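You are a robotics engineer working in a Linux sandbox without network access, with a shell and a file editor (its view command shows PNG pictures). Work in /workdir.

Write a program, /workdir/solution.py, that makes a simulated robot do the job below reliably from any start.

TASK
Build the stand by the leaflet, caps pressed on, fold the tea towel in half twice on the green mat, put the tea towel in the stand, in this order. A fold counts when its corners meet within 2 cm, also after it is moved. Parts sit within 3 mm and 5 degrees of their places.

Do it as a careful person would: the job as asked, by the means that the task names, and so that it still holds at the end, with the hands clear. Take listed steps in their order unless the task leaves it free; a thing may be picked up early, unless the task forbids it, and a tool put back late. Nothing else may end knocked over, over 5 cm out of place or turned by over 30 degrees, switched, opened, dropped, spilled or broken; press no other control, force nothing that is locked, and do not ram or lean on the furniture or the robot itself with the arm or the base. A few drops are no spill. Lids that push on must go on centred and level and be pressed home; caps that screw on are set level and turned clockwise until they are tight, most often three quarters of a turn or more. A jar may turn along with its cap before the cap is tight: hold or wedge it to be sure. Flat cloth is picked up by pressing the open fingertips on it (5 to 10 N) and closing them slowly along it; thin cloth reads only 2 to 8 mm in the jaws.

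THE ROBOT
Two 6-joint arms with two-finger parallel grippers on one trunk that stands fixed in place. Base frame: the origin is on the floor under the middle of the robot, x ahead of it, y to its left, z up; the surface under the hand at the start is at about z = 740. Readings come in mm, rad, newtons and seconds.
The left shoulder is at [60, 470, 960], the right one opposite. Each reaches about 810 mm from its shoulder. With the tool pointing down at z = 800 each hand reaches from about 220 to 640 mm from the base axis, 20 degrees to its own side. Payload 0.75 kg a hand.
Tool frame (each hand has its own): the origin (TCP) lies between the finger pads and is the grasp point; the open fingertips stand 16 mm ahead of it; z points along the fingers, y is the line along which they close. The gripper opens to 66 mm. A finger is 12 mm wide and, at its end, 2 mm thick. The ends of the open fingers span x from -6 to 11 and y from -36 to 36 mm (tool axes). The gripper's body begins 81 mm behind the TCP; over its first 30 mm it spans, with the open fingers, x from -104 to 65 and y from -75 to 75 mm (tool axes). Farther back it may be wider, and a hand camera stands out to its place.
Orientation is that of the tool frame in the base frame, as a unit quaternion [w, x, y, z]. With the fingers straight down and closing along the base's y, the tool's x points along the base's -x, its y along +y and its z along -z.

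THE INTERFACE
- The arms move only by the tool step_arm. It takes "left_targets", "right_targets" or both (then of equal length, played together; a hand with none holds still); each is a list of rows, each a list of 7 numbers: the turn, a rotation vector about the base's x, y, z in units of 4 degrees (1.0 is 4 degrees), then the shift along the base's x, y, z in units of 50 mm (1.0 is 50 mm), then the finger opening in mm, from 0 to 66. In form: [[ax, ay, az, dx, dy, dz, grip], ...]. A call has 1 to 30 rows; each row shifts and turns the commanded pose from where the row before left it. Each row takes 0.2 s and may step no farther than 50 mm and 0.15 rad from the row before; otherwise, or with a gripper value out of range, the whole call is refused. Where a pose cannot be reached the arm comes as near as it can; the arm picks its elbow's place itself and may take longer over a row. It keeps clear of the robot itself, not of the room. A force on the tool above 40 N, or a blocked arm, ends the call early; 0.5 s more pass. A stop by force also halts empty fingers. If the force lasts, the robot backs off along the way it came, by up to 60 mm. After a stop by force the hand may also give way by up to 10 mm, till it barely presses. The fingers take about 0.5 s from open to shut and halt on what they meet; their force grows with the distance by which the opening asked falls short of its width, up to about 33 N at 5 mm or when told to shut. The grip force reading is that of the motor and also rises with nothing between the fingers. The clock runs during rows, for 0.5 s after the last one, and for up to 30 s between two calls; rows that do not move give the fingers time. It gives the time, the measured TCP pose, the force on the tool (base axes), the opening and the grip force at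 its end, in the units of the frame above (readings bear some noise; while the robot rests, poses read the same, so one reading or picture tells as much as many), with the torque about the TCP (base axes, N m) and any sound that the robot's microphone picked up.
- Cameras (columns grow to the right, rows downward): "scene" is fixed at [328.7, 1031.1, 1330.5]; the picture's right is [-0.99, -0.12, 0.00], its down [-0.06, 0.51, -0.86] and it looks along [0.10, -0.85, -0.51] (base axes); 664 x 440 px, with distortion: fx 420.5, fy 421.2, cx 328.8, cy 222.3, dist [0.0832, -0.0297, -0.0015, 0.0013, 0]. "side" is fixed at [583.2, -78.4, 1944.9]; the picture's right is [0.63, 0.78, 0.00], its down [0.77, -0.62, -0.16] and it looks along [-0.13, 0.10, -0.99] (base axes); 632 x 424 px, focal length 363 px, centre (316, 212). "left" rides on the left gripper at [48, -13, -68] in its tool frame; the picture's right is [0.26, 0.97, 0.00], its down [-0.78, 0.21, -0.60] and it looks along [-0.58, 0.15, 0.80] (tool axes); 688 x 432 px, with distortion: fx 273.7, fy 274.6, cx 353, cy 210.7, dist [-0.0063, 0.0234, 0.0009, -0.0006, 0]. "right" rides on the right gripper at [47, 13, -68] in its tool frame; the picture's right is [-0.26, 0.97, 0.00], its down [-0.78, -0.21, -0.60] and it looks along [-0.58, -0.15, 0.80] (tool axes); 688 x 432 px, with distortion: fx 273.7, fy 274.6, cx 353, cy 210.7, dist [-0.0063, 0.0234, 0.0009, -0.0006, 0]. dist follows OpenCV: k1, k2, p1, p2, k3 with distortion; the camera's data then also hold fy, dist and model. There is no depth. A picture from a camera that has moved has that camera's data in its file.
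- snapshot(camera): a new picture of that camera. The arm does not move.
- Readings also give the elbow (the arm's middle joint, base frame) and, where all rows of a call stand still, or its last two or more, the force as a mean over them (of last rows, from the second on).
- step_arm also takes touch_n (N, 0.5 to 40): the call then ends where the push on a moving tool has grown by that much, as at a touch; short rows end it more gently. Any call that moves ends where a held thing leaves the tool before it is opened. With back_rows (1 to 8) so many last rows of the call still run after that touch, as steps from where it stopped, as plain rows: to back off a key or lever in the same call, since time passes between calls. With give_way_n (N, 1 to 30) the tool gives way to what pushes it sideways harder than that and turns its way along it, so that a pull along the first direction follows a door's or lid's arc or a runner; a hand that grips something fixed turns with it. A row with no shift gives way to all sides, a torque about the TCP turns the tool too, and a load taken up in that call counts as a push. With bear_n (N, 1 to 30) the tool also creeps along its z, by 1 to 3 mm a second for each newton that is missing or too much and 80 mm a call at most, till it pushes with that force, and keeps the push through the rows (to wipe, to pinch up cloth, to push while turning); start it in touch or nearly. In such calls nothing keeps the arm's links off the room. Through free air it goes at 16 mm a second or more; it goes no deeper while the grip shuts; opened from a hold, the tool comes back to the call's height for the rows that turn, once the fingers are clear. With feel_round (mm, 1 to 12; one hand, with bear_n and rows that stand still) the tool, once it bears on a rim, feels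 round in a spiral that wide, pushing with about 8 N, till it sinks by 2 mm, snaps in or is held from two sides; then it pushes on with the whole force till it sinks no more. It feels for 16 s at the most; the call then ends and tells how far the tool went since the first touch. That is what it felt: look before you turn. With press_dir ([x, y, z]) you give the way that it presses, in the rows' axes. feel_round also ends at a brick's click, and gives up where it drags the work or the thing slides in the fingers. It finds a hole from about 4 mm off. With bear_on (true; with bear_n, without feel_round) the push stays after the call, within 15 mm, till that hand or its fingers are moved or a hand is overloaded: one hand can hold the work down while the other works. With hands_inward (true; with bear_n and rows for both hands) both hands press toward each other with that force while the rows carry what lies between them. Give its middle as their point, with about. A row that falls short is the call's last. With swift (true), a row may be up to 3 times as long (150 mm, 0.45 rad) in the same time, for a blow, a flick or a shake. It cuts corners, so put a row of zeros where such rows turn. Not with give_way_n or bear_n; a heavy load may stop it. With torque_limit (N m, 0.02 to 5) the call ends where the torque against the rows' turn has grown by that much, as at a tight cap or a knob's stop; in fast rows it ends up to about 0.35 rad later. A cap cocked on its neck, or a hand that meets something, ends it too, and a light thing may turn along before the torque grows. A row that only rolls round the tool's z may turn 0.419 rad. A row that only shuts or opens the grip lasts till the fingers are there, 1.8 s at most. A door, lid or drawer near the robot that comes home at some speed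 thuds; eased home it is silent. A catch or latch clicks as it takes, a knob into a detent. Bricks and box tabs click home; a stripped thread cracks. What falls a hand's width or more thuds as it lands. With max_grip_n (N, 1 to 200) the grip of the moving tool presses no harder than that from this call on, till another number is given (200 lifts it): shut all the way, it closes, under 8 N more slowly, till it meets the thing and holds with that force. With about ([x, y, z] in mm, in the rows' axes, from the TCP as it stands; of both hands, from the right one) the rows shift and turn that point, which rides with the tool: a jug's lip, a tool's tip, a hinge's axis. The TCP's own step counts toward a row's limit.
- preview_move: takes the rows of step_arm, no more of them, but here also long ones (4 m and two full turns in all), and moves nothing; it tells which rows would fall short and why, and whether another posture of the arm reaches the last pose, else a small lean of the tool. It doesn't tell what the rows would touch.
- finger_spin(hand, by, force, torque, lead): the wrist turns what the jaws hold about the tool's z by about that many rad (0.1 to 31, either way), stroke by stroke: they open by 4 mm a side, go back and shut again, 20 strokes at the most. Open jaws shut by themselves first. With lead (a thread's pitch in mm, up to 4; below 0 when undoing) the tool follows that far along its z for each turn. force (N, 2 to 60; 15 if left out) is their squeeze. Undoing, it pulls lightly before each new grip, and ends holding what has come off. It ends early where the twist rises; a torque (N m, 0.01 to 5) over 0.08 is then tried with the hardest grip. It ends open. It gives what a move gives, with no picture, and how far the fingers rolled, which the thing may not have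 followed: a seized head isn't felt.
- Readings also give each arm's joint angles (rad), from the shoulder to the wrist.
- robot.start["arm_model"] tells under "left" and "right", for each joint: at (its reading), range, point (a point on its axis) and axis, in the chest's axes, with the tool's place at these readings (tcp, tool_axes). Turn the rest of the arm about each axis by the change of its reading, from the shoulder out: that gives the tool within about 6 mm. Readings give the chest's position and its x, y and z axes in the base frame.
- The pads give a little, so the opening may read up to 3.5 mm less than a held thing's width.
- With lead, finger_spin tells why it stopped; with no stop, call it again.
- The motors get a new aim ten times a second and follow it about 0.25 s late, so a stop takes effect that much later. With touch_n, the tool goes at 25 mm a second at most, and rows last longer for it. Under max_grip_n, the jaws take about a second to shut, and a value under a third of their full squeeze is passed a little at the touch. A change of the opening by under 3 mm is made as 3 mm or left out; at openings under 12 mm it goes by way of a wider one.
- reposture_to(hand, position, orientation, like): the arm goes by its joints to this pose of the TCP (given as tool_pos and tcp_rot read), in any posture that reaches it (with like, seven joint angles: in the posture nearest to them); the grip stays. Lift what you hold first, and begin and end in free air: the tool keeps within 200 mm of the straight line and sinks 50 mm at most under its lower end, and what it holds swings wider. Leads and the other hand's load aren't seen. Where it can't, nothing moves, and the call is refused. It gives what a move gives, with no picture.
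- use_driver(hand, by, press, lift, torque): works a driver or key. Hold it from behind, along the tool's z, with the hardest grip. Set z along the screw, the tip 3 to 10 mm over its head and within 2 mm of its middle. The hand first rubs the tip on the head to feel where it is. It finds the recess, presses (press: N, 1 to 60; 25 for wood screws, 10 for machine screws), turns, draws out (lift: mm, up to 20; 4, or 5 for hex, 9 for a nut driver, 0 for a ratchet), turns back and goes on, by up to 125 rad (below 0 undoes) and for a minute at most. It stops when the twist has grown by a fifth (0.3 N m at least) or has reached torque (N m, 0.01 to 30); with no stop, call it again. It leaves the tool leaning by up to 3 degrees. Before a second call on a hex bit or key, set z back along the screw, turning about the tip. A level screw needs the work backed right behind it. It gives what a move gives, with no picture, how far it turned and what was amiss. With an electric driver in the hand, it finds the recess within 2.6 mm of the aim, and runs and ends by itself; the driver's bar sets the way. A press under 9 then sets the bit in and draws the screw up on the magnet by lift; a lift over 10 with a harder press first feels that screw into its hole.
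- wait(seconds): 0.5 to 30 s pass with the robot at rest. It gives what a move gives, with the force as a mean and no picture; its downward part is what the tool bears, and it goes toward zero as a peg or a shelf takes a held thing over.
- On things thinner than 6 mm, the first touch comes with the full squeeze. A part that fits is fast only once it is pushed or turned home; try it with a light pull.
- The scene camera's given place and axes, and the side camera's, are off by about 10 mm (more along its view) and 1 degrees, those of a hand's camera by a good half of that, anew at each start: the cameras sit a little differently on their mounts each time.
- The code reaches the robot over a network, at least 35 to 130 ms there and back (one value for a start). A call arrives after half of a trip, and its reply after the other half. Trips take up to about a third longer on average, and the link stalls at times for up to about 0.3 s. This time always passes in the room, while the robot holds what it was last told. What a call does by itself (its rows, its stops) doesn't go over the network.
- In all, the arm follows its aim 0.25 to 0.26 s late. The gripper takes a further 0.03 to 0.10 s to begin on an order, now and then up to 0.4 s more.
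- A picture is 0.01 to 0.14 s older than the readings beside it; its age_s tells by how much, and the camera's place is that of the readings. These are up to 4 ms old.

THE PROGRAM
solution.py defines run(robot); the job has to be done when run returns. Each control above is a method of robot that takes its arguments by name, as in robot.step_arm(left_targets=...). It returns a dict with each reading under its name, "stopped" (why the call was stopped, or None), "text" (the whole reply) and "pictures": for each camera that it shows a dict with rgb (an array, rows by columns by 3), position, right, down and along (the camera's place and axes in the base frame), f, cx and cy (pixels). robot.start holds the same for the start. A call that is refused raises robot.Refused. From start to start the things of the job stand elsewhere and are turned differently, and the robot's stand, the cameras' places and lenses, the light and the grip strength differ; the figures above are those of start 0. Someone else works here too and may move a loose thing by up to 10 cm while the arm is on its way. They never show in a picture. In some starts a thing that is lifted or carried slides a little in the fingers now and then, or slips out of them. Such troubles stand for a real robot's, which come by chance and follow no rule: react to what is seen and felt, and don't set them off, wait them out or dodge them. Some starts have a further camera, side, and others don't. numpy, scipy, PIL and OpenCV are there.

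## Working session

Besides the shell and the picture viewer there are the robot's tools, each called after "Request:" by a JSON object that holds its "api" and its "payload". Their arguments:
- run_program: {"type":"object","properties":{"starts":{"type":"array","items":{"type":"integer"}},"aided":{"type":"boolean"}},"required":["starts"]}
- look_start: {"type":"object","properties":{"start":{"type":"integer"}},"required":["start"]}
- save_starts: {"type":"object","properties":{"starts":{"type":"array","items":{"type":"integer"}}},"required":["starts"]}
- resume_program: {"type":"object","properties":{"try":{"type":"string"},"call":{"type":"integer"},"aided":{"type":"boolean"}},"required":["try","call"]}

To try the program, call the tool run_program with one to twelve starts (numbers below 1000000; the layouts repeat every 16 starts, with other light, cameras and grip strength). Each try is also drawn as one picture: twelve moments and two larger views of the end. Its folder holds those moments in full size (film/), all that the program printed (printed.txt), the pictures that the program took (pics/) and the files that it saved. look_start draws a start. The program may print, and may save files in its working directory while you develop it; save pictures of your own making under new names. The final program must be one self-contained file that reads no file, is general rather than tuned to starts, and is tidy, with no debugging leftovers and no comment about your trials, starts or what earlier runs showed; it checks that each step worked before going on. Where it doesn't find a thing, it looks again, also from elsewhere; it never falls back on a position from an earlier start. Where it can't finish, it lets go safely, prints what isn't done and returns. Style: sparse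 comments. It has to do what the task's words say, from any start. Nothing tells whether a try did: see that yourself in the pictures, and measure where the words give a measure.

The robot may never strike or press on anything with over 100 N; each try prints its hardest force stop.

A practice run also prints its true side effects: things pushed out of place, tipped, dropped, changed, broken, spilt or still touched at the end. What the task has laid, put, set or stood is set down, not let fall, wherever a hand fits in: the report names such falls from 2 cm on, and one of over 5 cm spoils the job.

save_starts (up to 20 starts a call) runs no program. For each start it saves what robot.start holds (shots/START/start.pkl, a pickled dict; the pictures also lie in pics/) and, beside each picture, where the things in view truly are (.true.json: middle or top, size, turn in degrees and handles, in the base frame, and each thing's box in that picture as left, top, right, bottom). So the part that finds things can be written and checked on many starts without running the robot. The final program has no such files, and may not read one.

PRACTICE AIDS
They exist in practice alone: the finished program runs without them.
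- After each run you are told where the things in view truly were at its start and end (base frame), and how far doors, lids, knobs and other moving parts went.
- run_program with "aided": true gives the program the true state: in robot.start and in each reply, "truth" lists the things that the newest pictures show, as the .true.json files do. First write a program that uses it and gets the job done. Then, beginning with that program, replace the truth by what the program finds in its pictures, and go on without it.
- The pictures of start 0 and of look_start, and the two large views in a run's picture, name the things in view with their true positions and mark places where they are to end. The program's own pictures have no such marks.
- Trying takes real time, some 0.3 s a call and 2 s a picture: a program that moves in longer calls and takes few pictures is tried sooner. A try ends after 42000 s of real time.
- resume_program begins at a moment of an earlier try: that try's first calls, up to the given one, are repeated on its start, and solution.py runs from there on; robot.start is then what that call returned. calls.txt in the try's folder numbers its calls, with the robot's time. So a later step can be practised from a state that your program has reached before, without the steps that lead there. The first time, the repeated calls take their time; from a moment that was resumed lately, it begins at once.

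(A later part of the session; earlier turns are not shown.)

```bash
cd /workdir && ls && wc -l src/*.py dev/*.py && ls runs
```

```text
dev
pics
runs
shots
solution.py
src
start0
view
  110 src/a_geom.py
  247 src/b_arm.py
  144 src/c_shot.py
  497 dev/_all.py
   37 dev/an1.py
   15 dev/an2.py
   58 dev/an3.py
   13 dev/an4.py
   66 dev/ba.py
   35 dev/base0.py
   10 dev/build.py
   21 dev/devtools.py
   14 dev/e2.py
   25 dev/e3.py
   16 dev/e4.py
   25 dev/e5.py
   54 dev/e6.py
   57 dev/e7.py
   33 dev/kin.py
   57 dev/lib.py
   11 dev/mont.py
   16 dev/summ.py
    9 dev/t1.py
   13 dev/tri.py
 1583 total
002_start0
003_start0
004_start0
004_start16
005_start0
006_start0
006_start2
006_start3
007_start0
008_start0
008_start16
008_start32
008_start48
008_start64
008_start80
```

```bash
cd /workdir && cat src/a_geom.py src/b_arm.py
```

```text
"""Builds the tea towel stand, folds the towel twice and lays it in the stand.

Lengths are in mm. Poses are 4 x 4 matrices in the base frame.
"""
import itertools

import cv2
import numpy as np
from scipy.optimize import least_squares
from scipy.spatial.transform import Rotation

import pickle, time, traceback  #dev
LOG = open('log.txt', 'w') if __name__ != 'sol' else None  #dev
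KEPT = []  #dev
def say(*a):  #dev
    with np.printoptions(precision=2, suppress=True, linewidth=250):  #dev
        print(*[round(x, 2) if isinstance(x, float) else x for x in a], file=LOG, flush=True)  #dev
def keep(*a):  #dev
    if LOG:  #dev
        with open('log.pkl', 'ab') as f:  #dev
            pickle.dump(a, f)  #dev

TABLE = 740.0
UP = np.array([0.0, 0.0, 1.0])
rad, deg, norm = np.radians, np.degrees, np.linalg.norm


class Trouble(Exception):
    """A step that did not work."""


# ---------------------------------------------------------------- geometry

def rx(a):
    c, s = np.cos(a), np.sin(a)
    return np.array([[1, 0, 0], [0, c, -s], [0, s, c]])


def ry(a):
    c, s = np.cos(a), np.sin(a)
    return np.array([[c, 0, s], [0, 1, 0], [-s, 0, c]])


def rz(a):
    c, s = np.cos(a), np.sin(a)
    return np.array([[c, -s, 0], [s, c, 0], [0, 0, 1]])


def spin(vector):
    return cv2.Rodrigues(np.asarray(vector, float))[0]


def turn_of(matrix):
    return Rotation.from_matrix(matrix[:3, :3]).as_rotvec()


def frame(position=(0, 0, 0), axes=np.eye(3)):
    pose = np.eye(4)
    pose[:3, :3], pose[:3, 3] = axes, position
    return pose


def inverse(pose):
    return frame(-pose[:3, :3].T @ pose[:3, 3], pose[:3, :3].T)


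def apply(pose, points):
    return np.asarray(points, float) @ pose[:3, :3].T + pose[:3, 3]


def shifted(pose, by):
    return frame(pose[:3, 3] + by, pose[:3, :3])


def raised(pose, by):
    return shifted(pose, by * UP)


def blend(a, b, share):
    axes = spin(share * turn_of(b @ inverse(a))) @ a[:3, :3]
    return frame(a[:3, 3] + share * (b[:3, 3] - a[:3, 3]), axes)


def unit(vector):
    return vector / max(norm(vector), 1e-9)


def wrap(angle, period=2 * np.pi):
    return (angle + period / 2) % period - period / 2


def bearing(vector):
    return np.arctan2(vector[1], vector[0])


def toward(angle):
    return np.array([np.cos(angle), np.sin(angle), 0.0])


def at_height(point, z):
    return np.array([point[0], point[1], z])


def tool_pose(position, heading, pitch=0.0, roll=0.0):
    """Fingers down; the hand camera looks along heading, and pitch leans the fingers that way."""
    return frame(position, rz(heading) @ rx(roll) @ ry(np.pi - pitch))


def heading_of(pose):
    return bearing(pose[:3, 1]) - np.pi / 2


# ---------------------------------------------------------------- arms

UPPER_ARM, FOREARM, HAND = np.array([59.6, 0.0, 300.0]), 300.0, 199.8
TIP = 16.0
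OPEN = 66.0
JOINT_LOW = np.array([-2.0, -1.6, 0.45, -2.6, 0.15, -2.9])
JOINT_HIGH = np.array([2.0, 1.17, 2.95, 2.6, 2.1, 2.9])
FRICTION, LOAD_FRICTION = rad([0.33, 0.1, 0.38, 0.15, 0.1, 0.2]), rad([0, 0.08, 0, 0, 0, 0])
SAG = rad([0.0, 0.13, 0.085, 0.0, 0.0, 0.0])


class Arm:
    """Kinematics, calibration and friction state of one arm."""

    def __init__(self, name, start):
        self.name = name
        self.side = 1 if name == 'left' else -1
        self.shoulder = np.array(start['arm_model'][name]['point'][1]) + start['chest position']
        self.errors = np.zeros(16)
        self.grip = OPEN
        self.update(start)
        self.aim = self.read.copy()
        self.slack = np.zeros(6)
        self.goal = self.pose
        self.mount = inverse(self.fk(self.read)) @ camera_pose(start['pictures'][name])

    def update(self, reply):
        w, x, y, z = reply[self.name + '_tcp_rot']
        axes = Rotation.from_quat([x, y, z, w]).as_matrix()
        self.read = self.ik(frame(reply[self.name + '_tool_pos'], axes))
        self.opening = reply[self.name + '_grip_width']
        self.force = np.array(reply[self.name + '_contact_force'])

    def fk(self, q):
        upper = rz(q[0]) @ ry(q[1])
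        fore = upper @ ry(q[2])
        axes = fore @ rz(q[3]) @ ry(q[4]) @ rz(q[5])
        return frame(self.shoulder + upper @ UPPER_ARM + FOREARM * fore[:, 2] + HAND * axes[:, 2], axes)

    def ik(self, pose):
        wrist = pose[:3, 3] - HAND * pose[:3, 2] - self.shoulder
        upper, crook = norm(UPPER_ARM), np.arctan2(UPPER_ARM[0], UPPER_ARM[2])
        bend = np.arccos(np.clip((wrist @ wrist - upper ** 2 - FOREARM ** 2) / (2 * upper * FOREARM), -1, 1))
        waist = bearing(wrist)
        lift = (np.arctan2(norm(wrist[:2]), wrist[2]) - crook
                - np.arctan2(FOREARM * np.sin(bend), upper + FOREARM * np.cos(bend)))
        rest = (rz(waist) @ ry(lift + bend + crook)).T @ pose[:3, :3]
        return np.array([waist, lift, bend + crook, bearing(rest[:, 2]),
                         np.arccos(np.clip(rest[2, 2], -1, 1)), np.arctan2(rest[2, 1], -rest[2, 0])])

    def margin(self, pose):
        """How far the nearest joint is from its limit at this pose; below zero it is out of reach."""
        q = self.ik(pose)
        return min((q - JOINT_LOW).min(), (JOINT_HIGH - q).min())

    @staticmethod
    def load(q):
        """Rough gravity torque on each joint, N m."""
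        fore = ry(q[1] + q[2])
        hand = fore @ rz(q[3]) @ ry(q[4])
        lever = np.cross(hand[:, 2], -0.7 * UP)
        elbow = lever[1] + 4.1 * fore[0, 2]
        shoulder = elbow + 0.024 * (ry(q[1]) @ UPPER_ARM)[0]
        return np.array([0.0, shoulder, elbow, lever @ fore[:, 2], lever @ hand[:, 1], 0.0])

    def offsets(self, q, errors=None):
        errors = self.errors if errors is None else errors
        flex = np.r_[0, errors[12:16], 0] * (self.load(q) - [0, 8, 4, 0, 0, 0])
        return rad(errors[:6] + flex)

    def true_camera(self, q, errors=None):
        errors = self.errors if errors is None else errors
        mount = frame(self.mount[:3, 3] + errors[6:9], spin(rad(errors[9:12])) @ self.mount[:3, :3])
        return self.fk(q + self.offsets(q, errors)) @ mount

    @property
    def pose(self):
        return self.fk(self.read + self.offsets(self.read))

    def reading_for(self, pose):
        q = self.ik(pose)
        return q - self.offsets(q)

    def lag(self, q, slack):
        """How far the joints rest from their aim after moving in the directions slack (-1 to 1)."""
        load = self.load(q)
        return SAG * load - slack * (FRICTION + LOAD_FRICTION * np.abs(load))

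    def natural_heading(self, point):
        return bearing(point - self.shoulder)


def camera_pose(picture):
    axes = np.array([picture['right'], picture['down'], picture['along']], float).T
    return frame(picture['position'], Rotation.from_matrix(axes).as_matrix())


class Rig:
    """Moves the arms to true poses and takes pictures."""

    def __init__(self, robot):
        self.robot = robot
        self.left, self.right = Arm('left', robot.start), Arm('right', robot.start)
        self.arms = (self.left, self.right)
        self.clock = 0.0  #dev
        self.calls = 0  #dev
        self.truth = robot.start.get('truth')  #dev

    def take(self, reply):
        for arm in self.arms:
            arm.update(reply)
        self.clock = reply['clock']  #dev
        self.calls += 1  #dev
        self.reply = reply  #dev
        return reply

    def resync(self, arm, pose=None):
        """Gives the arm an absolute aim, after a call that left the aim unknown."""
        if pose is not None:
            arm.goal = pose
        q = arm.reading_for(arm.goal)
        arm.slack = np.clip((q - arm.read) / rad(0.3), -1, 1)
        arm.aim = q - arm.lag(q, arm.slack)
        aim = arm.fk(arm.aim)
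        x, y, z, w = Rotation.from_matrix(aim[:3, :3]).as_quat()
        self.take(self.robot.reposture_to(hand=arm.name, position=aim[:3, 3].tolist(), orientation=[w, x, y, z]))

    def send(self, aims, grips=None, **options):
        """Plays joint aims, {arm: [q, ...]}, ramping to any new grips; returns why it was stopped, if it was."""
        count = len(next(iter(aims.values())))
        widths = {arm: np.linspace(arm.grip, (grips or {}).get(arm, arm.grip), count + 1)[1:] for arm in aims}
        for first in range(0, count, 30):
            rows, part = {}, slice(first, first + 30)
            for arm, path in aims.items():
                poses = [arm.fk(q) for q in [arm.aim] + path[part]]
                rows[arm.name + '_targets'] = [
                    [*(deg(turn_of(b @ inverse(a))) / 4).tolist(), *((b - a)[:3, 3] / 50).tolist(), float(width)]
                    for a, b, width in zip(poses, poses[1:], widths[arm][part])]
                arm.aim, arm.grip = path[part][-1], widths[arm][part][-1]
            reply = self.take(self.robot.step_arm(**rows, **options))
            if reply['stopped'] or 'out of reach' in reply['text']:
                say('   STOP', reply['stopped'], [l for l in reply['text'].split('\n') if 'reach' in l])  #dev
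                for arm in aims:
                    arm.aim, arm.goal = arm.read.copy(), arm.pose
                return reply['stopped'] or 'out of reach'
        return None

    def follow(self, paths, speed=180.0, **options):
        """Moves along {arm: [pose, ...]} together, easing in and out."""
        paths = {arm: [arm.goal] + path for arm, path in paths.items()}
        spans = np.max([[max(norm((b - a)[:3, 3]), 270 * norm(turn_of(b @ inverse(a))), 1e-3)
                         for a, b in zip(path, path[1:])] for path in paths.values()], axis=0)
        marks = np.r_[0, np.cumsum(spans)]
        top = min(speed, 180.0) * 0.2
        steps = []
        while sum(steps) < marks[-1]:
            steps.insert(0, min(top, 6.0 * 2 ** len(steps)))
        if len(steps) > 3:
            steps = [steps[0] / 2] + steps
        places = np.interp(np.cumsum(steps) / sum(steps) * marks[-1], marks, np.arange(len(marks)))
        aims, slacks = {}, {}
        for arm, path in paths.items():
            aims[arm] = []
            last, slack = arm.reading_for(path[0]), arm.slack
            for place in places:
                k = min(int(place), len(spans) - 1)
                pose = blend(path[k], path[k + 1], place - k)
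                q = arm.reading_for(pose)
                if arm.margin(pose) < min(-0.06, arm.margin(path[0]) - 0.01) or abs(q[5] - last[5]) > 1:
                    raise Trouble(f'the {arm.name} arm cannot reach {pose[:3, 3].round()}')
                slack = np.clip(slack + (q - last) / rad(0.1), -1, 1)
                last = q
                aims[arm].append(q - arm.lag(q, slack))
            slacks[arm] = slack
        aims = self.within_limits(aims)
        for arm, path in paths.items():
            arm.goal, arm.slack = path[-1], slacks[arm]
        return self.send(aims, **options)

    @staticmethod
    def within_limits(aims):
        """Splits the rows that would step too far."""
        out = {arm: [] for arm in aims}
        for row in zip(*aims.values()):
            lasts = [out[arm][-1] if out[arm] else arm.aim for arm in aims]
            pairs = [(arm.fk(a), arm.fk(b)) for arm, a, b in zip(aims, lasts, row)]
            parts = int(max(max(norm((b - a)[:3, 3]) / 47, norm(turn_of(b @ inverse(a))) / 0.143) for a, b in pairs)) + 1
            for arm, a, b in zip(aims, lasts, row):
                out[arm] += [a + (b - a) * (k + 1) / parts for k in range(parts)]
        return out

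    def move(self, arm, *poses, speed=180.0):
        """A free move; a wide turn of the wrist goes the way that its joint allows."""
        path = [arm.goal]
        for pose in poses:
            start, roll = path[-1], (arm.ik(path[-1])[5], arm.ik(pose)[5])
            if abs(roll[1] - roll[0]) > 1.5:
                for share in (0.25, 0.5, 0.75):
                    fingers = unit(start[:3, 2] + share * (pose[:3, 2] - start[:3, 2]))
                    axes = spin(np.cross(start[:3, 2], fingers)) @ start[:3, :3]
                    q = arm.ik(frame(blend(start, pose, share)[:3, 3], axes))
                    path.append(arm.fk(np.r_[q[:5], roll[0] + share * (roll[1] - roll[0])]))
            path.append(pose)
        self.move_together({arm: path[1:]}, speed)

    def move_together(self, paths, speed=180.0, **options):
        stopped = self.follow(paths, speed, **options)
        if stopped:
            for arm in paths:
                self.resync(arm, arm.pose)
            raise Trouble(f'a move was stopped: {stopped}')

    def settle(self, *arms, within=1.0, tries=5):
        """Works off what friction left of the way to the goal."""
        for _ in range(tries):
            aims = {}
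            for arm in arms:
                miss = arm.goal @ inverse(arm.pose)
                if max(norm((arm.goal - arm.pose)[:3, 3]), 130 * norm(turn_of(miss))) < within:
                    continue
                q = arm.reading_for(arm.goal)
                due = np.abs(q - arm.read) > within * rad([0.055, 0.055, 0.08, 0.15, 0.15, 0.2])
                way = np.sign(q - arm.read)
                onward = due & (way * arm.slack > 0.99)
                arm.slack = np.where(due, way, arm.slack)
                aim = np.where(onward, arm.aim + q - arm.read, np.where(due, q - arm.lag(q, 0.85 * arm.slack), arm.aim))
                aims[arm] = [(arm.aim + aim) / 2, aim]
            if not aims or self.send(aims):
                break
            say('      settle', *[np.r_[(a.goal - a.pose)[:3, 3], deg(turn_of(a.goal @ inverse(a.pose)))] for a in aims])  #dev

    def jaws(self, arm, opening, rows=1, **options):
        arm.grip = opening
        self.send({arm: [arm.aim] * rows}, **options)
        return arm.opening

    def shoot(self, arm, tag=''):
        reply = self.robot.snapshot(camera=arm.name)
        picture = reply['pictures'][arm.name]
        self.truth = reply.get('truth')  #dev
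        shot = Shot(picture, arm)
        say('   shot', self.calls + 1, arm.name, tag, 't', self.clock, arm.pose[:3, 3])  #dev
        self.calls += 1  #dev
        keep('shot', self.calls, tag, arm.name, picture, arm.errors.copy(), arm.mount, arm.opening, self.truth)  #dev
        return shot
```

```bash
cd /workdir && cat src/c_shot.py dev/lib.py dev/devtools.py dev/e7.py dev/build.py
```

```text
# ---------------------------------------------------------------- pictures

class Shot:
    """A picture of a hand camera, with the camera's calibrated pose."""

    def __init__(self, picture, arm):
        self.arm, self.opening = arm, arm.opening
        self.rgb = np.ascontiguousarray(picture['rgb'])
        self.lens = np.array([[picture['f'], 0, picture['cx']], [0, picture.get('fy', picture['f']), picture['cy']], [0, 0, 1]])
        self.dist = np.array(picture.get('dist', np.zeros(5)), float)
        self.read = arm.ik(camera_pose(picture) @ inverse(arm.mount))
        self.locate()

    def locate(self):
        self.camera = self.arm.true_camera(self.read)
        self.tool = self.arm.fk(self.read + self.arm.offsets(self.read))

    def project(self, points):
        """Pixels of points in the base frame; far outside the picture for points beside or behind it."""
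        local = (np.asarray(points, float) - self.camera[:3, 3]) @ self.camera[:3, :3]
        depth = np.maximum(local[..., 2], 1e-3)
        x, y = np.clip(local[..., 0] / depth, -3, 3), np.clip(local[..., 1] / depth, -3, 3)
        k1, k2, p1, p2, k3 = self.dist
        r2 = np.minimum(x * x + y * y, 3.0)
        radial = 1 + r2 * (k1 + r2 * (k2 + r2 * k3))
        u = x * radial + 2 * p1 * x * y + p2 * (r2 + 2 * x * x)
        v = y * radial + p1 * (r2 + 2 * y * y) + 2 * p2 * x * y
        pixels = np.stack([u * self.lens[0, 0] + self.lens[0, 2], v * self.lens[1, 1] + self.lens[1, 2]], -1)
        return np.where(local[..., 2:] > 1, pixels, -1e4)

    def rays(self, pixels):
        flat = cv2.undistortPoints(np.asarray(pixels, float).reshape(-1, 1, 2), self.lens, self.dist)[:, 0]
        return np.c_[flat, np.ones(len(flat))] @ self.camera[:3, :3].T

    def on_plane(self, pixels, z):
        rays = self.rays(pixels)
        return self.camera[:3, 3] + rays * ((z - self.camera[2, 3]) / np.minimum(rays[:, 2:], -1e-3))


def lookup(image, pixels, smooth=cv2.INTER_LINEAR):
    """Values of an image at pixels of any shape; zero outside it."""
    grid = np.asarray(pixels, np.float32)
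    flat = grid if grid.ndim == 3 else grid.reshape(-1, 1, 2)
    return cv2.remap(image, flat, None, smooth).reshape(grid.shape[:-1] + image.shape[2:])


class Chart:
    """A level grid of points, for seeing pictures as from straight above."""

    def __init__(self, low, high, cell):
        self.low, self.cell = np.array(low[:2], float), cell
        self.x, self.y = np.meshgrid(np.arange(low[0], high[0], cell), np.arange(low[1], high[1], cell))

    def pixels(self, shot, z):
        return shot.project(np.stack([self.x, self.y, np.full_like(self.x, z)], -1))

    def place(self, cells):
        return self.low + self.cell * np.asarray(cells, float)

    def cells(self, points):
        return (np.asarray(points, float)[..., :2] - self.low) / self.cell


# ---------------------------------------------------------------- self-calibration

CLOTH = TABLE + 1.0
ERROR_SPREAD = np.array([2, 1, 1, 4, 3, 3, 5, 5, 5, 0.5, 0.5, 0.5, 0.03, 0.05, 0.3, 0.3])


def calibration_poses(arm, centre):
    """Views of centre that differ in every joint."""
    poses = []
    for heading, pitch, roll, distance, slant in (
            (0, 0, 0, 250, 18), (-55, 10, 20, 230, 25), (-100, -5, 0, 250, 10), (-20, 30, -25, 190, 10),
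            (0, -18, 10, 170, 35), (55, 10, -15, 220, 20), (100, 0, 22, 240, 20), (20, 30, 25, 290, 10),
            (0, 15, 0, 330, 40)):
        axes = tool_pose(centre, arm.natural_heading(centre) + arm.side * rad(heading), rad(pitch), arm.side * rad(roll))
        sight = axes[:3, :3] @ ry(-rad(slant)) @ UP
        pose = shifted(axes, -distance * sight - axes[:3, :3] @ arm.mount[:3, 3])
        pose[2, 3] = max(pose[2, 3], TABLE + 115)
        for _ in range(40):
            if arm.margin(pose) > 0.15:
                poses.append(pose)
                break
            pose = shifted(pose, -10 * toward(arm.natural_heading(pose[:3, 3])))
    return poses


def shared_points(shots, centre):
    """Rays of the spots on the cloth's level that two pictures share: (picture, picture, ray, ray)."""
    chart = Chart(centre[:2] - [230, 290], centre[:2] + [230, 290], 0.8)
    sift, found = cv2.SIFT_create(900, contrastThreshold=0.02), []
    for shot in shots:
        pixels = chart.pixels(shot, CLOTH)
        grey = cv2.cvtColor(shot.rgb, cv2.COLOR_RGB2GRAY)
        bright = cv2.erode((cv2.blur(grey, (5, 5)) > 0.3 * np.percentile(grey, 90)).astype(np.uint8), np.ones((9, 9)))
        mask = cv2.erode(lookup(bright, pixels, cv2.INTER_NEAREST), np.ones((9, 9)))
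        keys, marks = sift.detectAndCompute(lookup(grey, pixels, cv2.INTER_CUBIC), mask)
        spots = chart.place(np.reshape([key.pt for key in keys], (-1, 2)))
        local = apply(inverse(shot.camera), np.c_[spots, np.full(len(spots), CLOTH)])
        found.append((spots, marks, local / local[:, 2:]))
    pairs, chance = [], np.random.default_rng(0)
    for i, j in itertools.combinations(range(len(shots)), 2):
        if min(len(found[i][0]), len(found[j][0])) < 15:
            continue
        near = cv2.BFMatcher().knnMatch(found[i][1], found[j][1], k=2)
        near = np.array([(m.queryIdx, m.trainIdx) for m, n in near if m.distance < 0.75 * n.distance])
        if len(near) < 15:
            continue
        _, good = cv2.findHomography(found[i][0][near[:, 0]], found[j][0][near[:, 1]], cv2.RANSAC, 1.5)
        if good is not None and good.sum() >= 15:
            pairs += [(i, j, found[i][2][a], found[j][2][b]) for a, b in chance.permutation(near[good[:, 0] > 0])[:40]]
    return pairs


def calibrate(arms, shots, centre):
    """Fits joint offsets and camera mounts so that all pictures agree; returns the misfit in pixels."""
    pairs = shared_points(shots, centre)
    if len(pairs) < 400:
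        return np.inf
    first, second, out, back = (np.array(column) for column in zip(*pairs))

    def misfit(x):
        errors = dict(zip(arms, x.reshape(len(arms), -1)))
        cameras = np.array([shot.arm.true_camera(shot.read, errors[shot.arm]) for shot in shots])
        rays = np.einsum('nij,nj->ni', cameras[first, :3, :3], out)
        spots = cameras[first, :3, 3] + rays * (CLOTH - cameras[first, 2, 3:]) / rays[:, 2:]
        seen = np.einsum('nji,nj->ni', cameras[second, :3, :3], spots - cameras[second, :3, 3])
        return (shots[0].lens[0, 0] * (seen[:, :2] / seen[:, 2:] - back[:, :2])).ravel()

    x, spread = np.zeros(16 * len(arms)), np.tile(ERROR_SPREAD, len(arms))
    for scale in (20.0, 3.0, 1.0, 0.7):
        weight = 0.15 / np.hypot(1, misfit(x) / scale)
        x = least_squares(lambda x: np.r_[weight * misfit(x), x / spread], x, max_nfev=8).x
    for arm, errors in zip(arms, x.reshape(len(arms), -1)):
        arm.errors = errors
        arm.goal = arm.pose
        say('cal', arm.name, errors)  #dev
    for shot in shots:
        shot.locate()
    say('cal pairs', len(pairs), 'misfit', float(np.median(np.abs(misfit(x)))), np.bincount(np.r_[first, second]))  #dev
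    return np.median(np.abs(misfit(x)))
import sys,glob,types,pickle,numpy as np,cv2
sol=types.ModuleType('sol'); sys.modules['sol']=sol
exec(compile(''.join(open(f).read() for f in sorted(glob.glob('/workdir/src/*.py'))),'/workdir/dev/_all.py','exec'),sol.__dict__)
open('/workdir/dev/_all.py','w').write(''.join(open(f).read() for f in sorted(glob.glob('/workdir/src/*.py'))))
from sol import *
np.set_printoptions(precision=2,suppress=True,linewidth=200)
def start(s): return pickle.load(open(f'/workdir/shots/{s%16}/start.pkl','rb'))
def rundir(r): return glob.glob(f'/workdir/runs/{r}')[0] if '/' not in r else r
def records(r,kind=None):
    out=[]
    with open(rundir(r)+'/log.pkl','rb') as f:
        while True:
            try: e=pickle.load(f)
            except Exception: break
            if kind is None or e[0]==kind: out.append(e)
    return out
_S0=None
def shots(r,tag=None):
    global _S0
    _S0=_S0 or start(0); out=[]
    for _,n,t,h,pic,err,mount,op,truth in records(r,'shot'):
        if tag is not None and not t.startswith(tag): continue
        a=Arm(h,_S0); a.errors=err; a.mount=mount; a.opening=op
        s=Shot(pic,a); s.tag=t; s.n=n; s.truth=truth; out.append(s)
    return out
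def grid(ims,fn='/workdir/view/a.png',cols=2,scale=1,labels=None):
    ims=[np.ascontiguousarray(i if i.ndim==3 else np.dstack([i]*3)) for i in ims]
    if scale!=1: ims=[cv2.resize(i,None,fx=scale,fy=scale,interpolation=cv2.INTER_AREA if scale<1 else cv2.INTER_CUBIC) for i in ims]
    H=max(i.shape[0] for i in ims);W=max(i.shape[1] for i in ims)
    out=np.zeros((H*((len(ims)+cols-1)//cols),W*min(cols,len(ims)),3),np.uint8)
    for k,i in enumerate(ims):
        y,x=k//cols*H,k%cols*W; out[y:y+i.shape[0],x:x+i.shape[1]]=i
        if labels: cv2.putText(out,str(labels[k]),(x+3,y+14),0,0.5,(255,255,0),1)
    cv2.imwrite(fn,out[:,:,::-1])
def dots(im,uv,c=(0,255,0),r=1):
    for u in np.reshape(uv,(-1,2)):
        if np.abs(u).max()<3000: cv2.circle(im,(int(round(u[0]*16)),int(round(u[1]*16))),int(r*16),c,-1,cv2.LINE_AA,4)
def truth_things(s):
    import json
    seen={}
    for f in glob.glob(f'/workdir/shots/{s%16}/pics/*.true.json'):
        for t in json.load(open(f))['things']: seen[(t['name'],tuple(t.get('centre',t.get('top'))))]=t
    return list(seen.values())
def overlay(s,things):
    im=s.rgb.copy()
    for t in things:
        if 'centre' not in t or 'yaw' not in t: continue
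        T=frame(t['centre'],rz(rad(t['yaw'])))
        if 'slat' in t['name'] and 'board' not in t['name']:
            L=t['size'][0]/2; dots(im,s.project(apply(T,[[a*L,b*9,5.5] for a in(-1,1) for b in (-1,1)]+[[L-10,0,5.5],[10-L,0,5.5]])),(255,0,255))
        if t['name']=='stand':
            dots(im,s.project(apply(T,[[a*113,b*143,-27.5] for a in(-1,1) for b in (-1,1)]+[[a*100,b*130,z] for a in(-1,1) for b in (-1,1) for z in (-27.5,39.5)])),(0,0,255))
        if t['name']=='dowel cap': dots(im,s.project(apply(T,[[0,0,9.5]])),(0,255,0))
    return im
def peeks(r,cam='scene',box=None): 
    E=[e for e in records(r,'peek') if e[2]==cam]
    return [e[3] if box is None else e[3][box[1]:box[3],box[0]:box[2]] for e in E],[e[1] for e in E]
def load_cal(rig, run):
    with open(f'/workdir/runs/{run}/log.pkl', 'rb') as f:
        while True:
            try: e = pickle.load(f)
            except Exception: break
            if e[0] == 'shot':
                arm = getattr(rig, e[3]); arm.errors = e[5]; arm.mount = e[6]
    for arm in rig.arms: arm.goal = arm.pose

def peek(rig, tag, cams=('scene', 'side')):
    for c in cams:
        r = rig.robot.snapshot(camera=c); rig.calls += 1
        keep('peek', tag, c, r['pictures'][c]['rgb'])
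    rig.truth = r.get('truth')
    for t in rig.truth or []:
        if t['name'] == 'tea towel':
            say('PEEK', rig.calls, tag, t.get('own_corners'), t.get('top_z'), t.get('lies_open'))
            return np.array(t['own_corners'])

def rest_pose(arm):
    return tool_pose(arm.shoulder + [260, 0, 40], 0)
def run(robot):
    import os
    V = int(os.getcwd().split('start')[-1]) // 16
    try:
        rig = Rig(robot); load_cal(rig, '006_start0')
        for arm in rig.arms: rig.resync(arm, rest_pose(arm))
        if V == 0:
            arm = rig.right
            rig.move(arm, tool_pose([480, -560, 850], 0))
            q0 = arm.aim.copy()
            for j in (5, 4, 0):
                out = []
                for a in np.arange(0, 2.1, 0.15):
                    q = q0.copy(); q[j] += rad(a); T = arm.fk(q)
                    rig.send({arm: [arm.ik(raised(T, 6)), q]})
                    out.append(np.r_[deg(arm.read - q0)[j], (arm.fk(arm.read) - T)[:3, 3]])
                say('wig', j, '\n', np.array(out).T); q0 = q
            rig.move(arm, rest_pose(arm))
        c = peek(rig, 'start')
        nl, nr, fr, fl = c
        u = unit(at_height(fl - nl + fr - nr, 0)); v = np.cross(UP, u)
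        # turn of heading (left arm), opening, inset u, inset v, pitch0, pitch1
        th, w, iu, iv, p0, p1 = [(0, 36, 14, 22, 15, 35), (0, 24, 8, 14, 10, 35), (-90, 36, 14, 12, 20, 0), (-90, 30, 19, 12, 20, 0), (-45, 36, 17, 17, 15, 15), (-45, 26, 12, 12, 15, 15)][V]
        g = {rig.left: fl - iu * u - iv * v, rig.right: fr - iu * u + iv * v}
        hd = {a: bearing(u) + a.side * rad(th) for a in rig.arms}
        def tip(a, p, z, pitch):
            T = tool_pose(at_height(p, z), hd[a], rad(pitch)); return shifted(T, -TIP * T[:3, 2])
        for a in rig.arms: a.grip = w
        rig.move_together({a: [tip(a, g[a], 860, p0), tip(a, g[a], 752, p0)] for a in rig.arms})
        rig.settle(*rig.arms, within=2)
        rig.move_together({a: [tip(a, g[a], 736, p0)] for a in rig.arms}, speed=30)
        say('down', [(a.pose[:3, 3], a.force) for a in rig.arms])
        for a in rig.arms:
            y = toward(hd[a] + np.pi / 2); inward = -(u + a.side * v)
            g[a] = g[a] + y * np.sign(y @ inward) * (w / 2 - 2) * (1 if th == 0 else 0.5)
        rig.move_together({a: [tip(a, g[a], 736, p0)] for a in rig.arms}, speed=10, grips={a: 0 for a in rig.arms})
        rig.send({a: [a.aim] * 2 for a in rig.arms})
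        say('grip', [(a.opening, a.force) for a in rig.arms])
        peek(rig, 'pinched', ('scene',))
        back = {rig.left: (g[rig.left] - fl) @ u, rig.right: (g[rig.right] - fr) @ u}
        rig.move_together({a: [tip(a, g[a], 760, p0), tip(a, g[a] + 25 * u, 775, p0)] for a in rig.arms}, speed=60)
        say('grip', [(a.opening, a.force) for a in rig.arms])
        c = peek(rig, 'lifted', ('scene',)); nl, nr, fr, fl = c
        for a in rig.arms: rig.shoot(a, 'lifted')
        g = {a: g[a] + 25 * u for a in g}
        end = {rig.left: g[rig.left] + u * ((nl - g[rig.left]) @ u - back[rig.left]), rig.right: g[rig.right] + u * ((nr - g[rig.right]) @ u - back[rig.right])}
        def arc(a, ts): return [tip(a, g[a] + (end[a] - g[a]) * (1 - np.cos(t * np.pi)) / 2, 750 + 25 * (1 - t) + 85 * np.sin(t * np.pi), p0 + (p1 - p0) * t) for t in ts]
        rig.move_together({a: arc(a, (0.15, 0.3, 0.4, 0.5)) for a in rig.arms}, speed=80); peek(rig, 'mid', ('scene',))
        rig.move_together({a: arc(a, (0.6, 0.7, 0.85, 1)) for a in rig.arms}, speed=80); peek(rig, 'over', ('scene',))
        for a in rig.arms: rig.shoot(a, 'over')
        rig.send({a: [a.aim] * 4 for a in rig.arms}, grips={a: 30 for a in rig.arms})
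        rig.move_together({a: [raised(a.goal, 130)] for a in rig.arms}, speed=80)
        for a in rig.arms: rig.shoot(a, 'after')
        rig.move_together({a: [rest_pose(a)] for a in rig.arms})
        c = peek(rig, 'end'); say('GAPS', norm(c[0] - c[3]), norm(c[1] - c[2]))
    except Exception:
        say(traceback.format_exc())
import sys,glob,re
# usage: build.py [final] [extra files...]
args=sys.argv[1:]; final='final' in args; extra=[a for a in args if a!='final']
src=''.join(open(f).read() for f in sorted(glob.glob('/workdir/src/*.py')))
for f in extra: src+='\n\n'+open(f).read()
if final:
    src='\n'.join(l for l in src.split('\n') if not l.rstrip().endswith('#dev'))
    src=re.sub(r'\n{4,}','\n\n\n',src); src=src.replace('Rotation\n\n\nTABLE','Rotation\n\nTABLE')
compile(src,'s','exec')
open('/workdir/solution.py','w').write(src)
```

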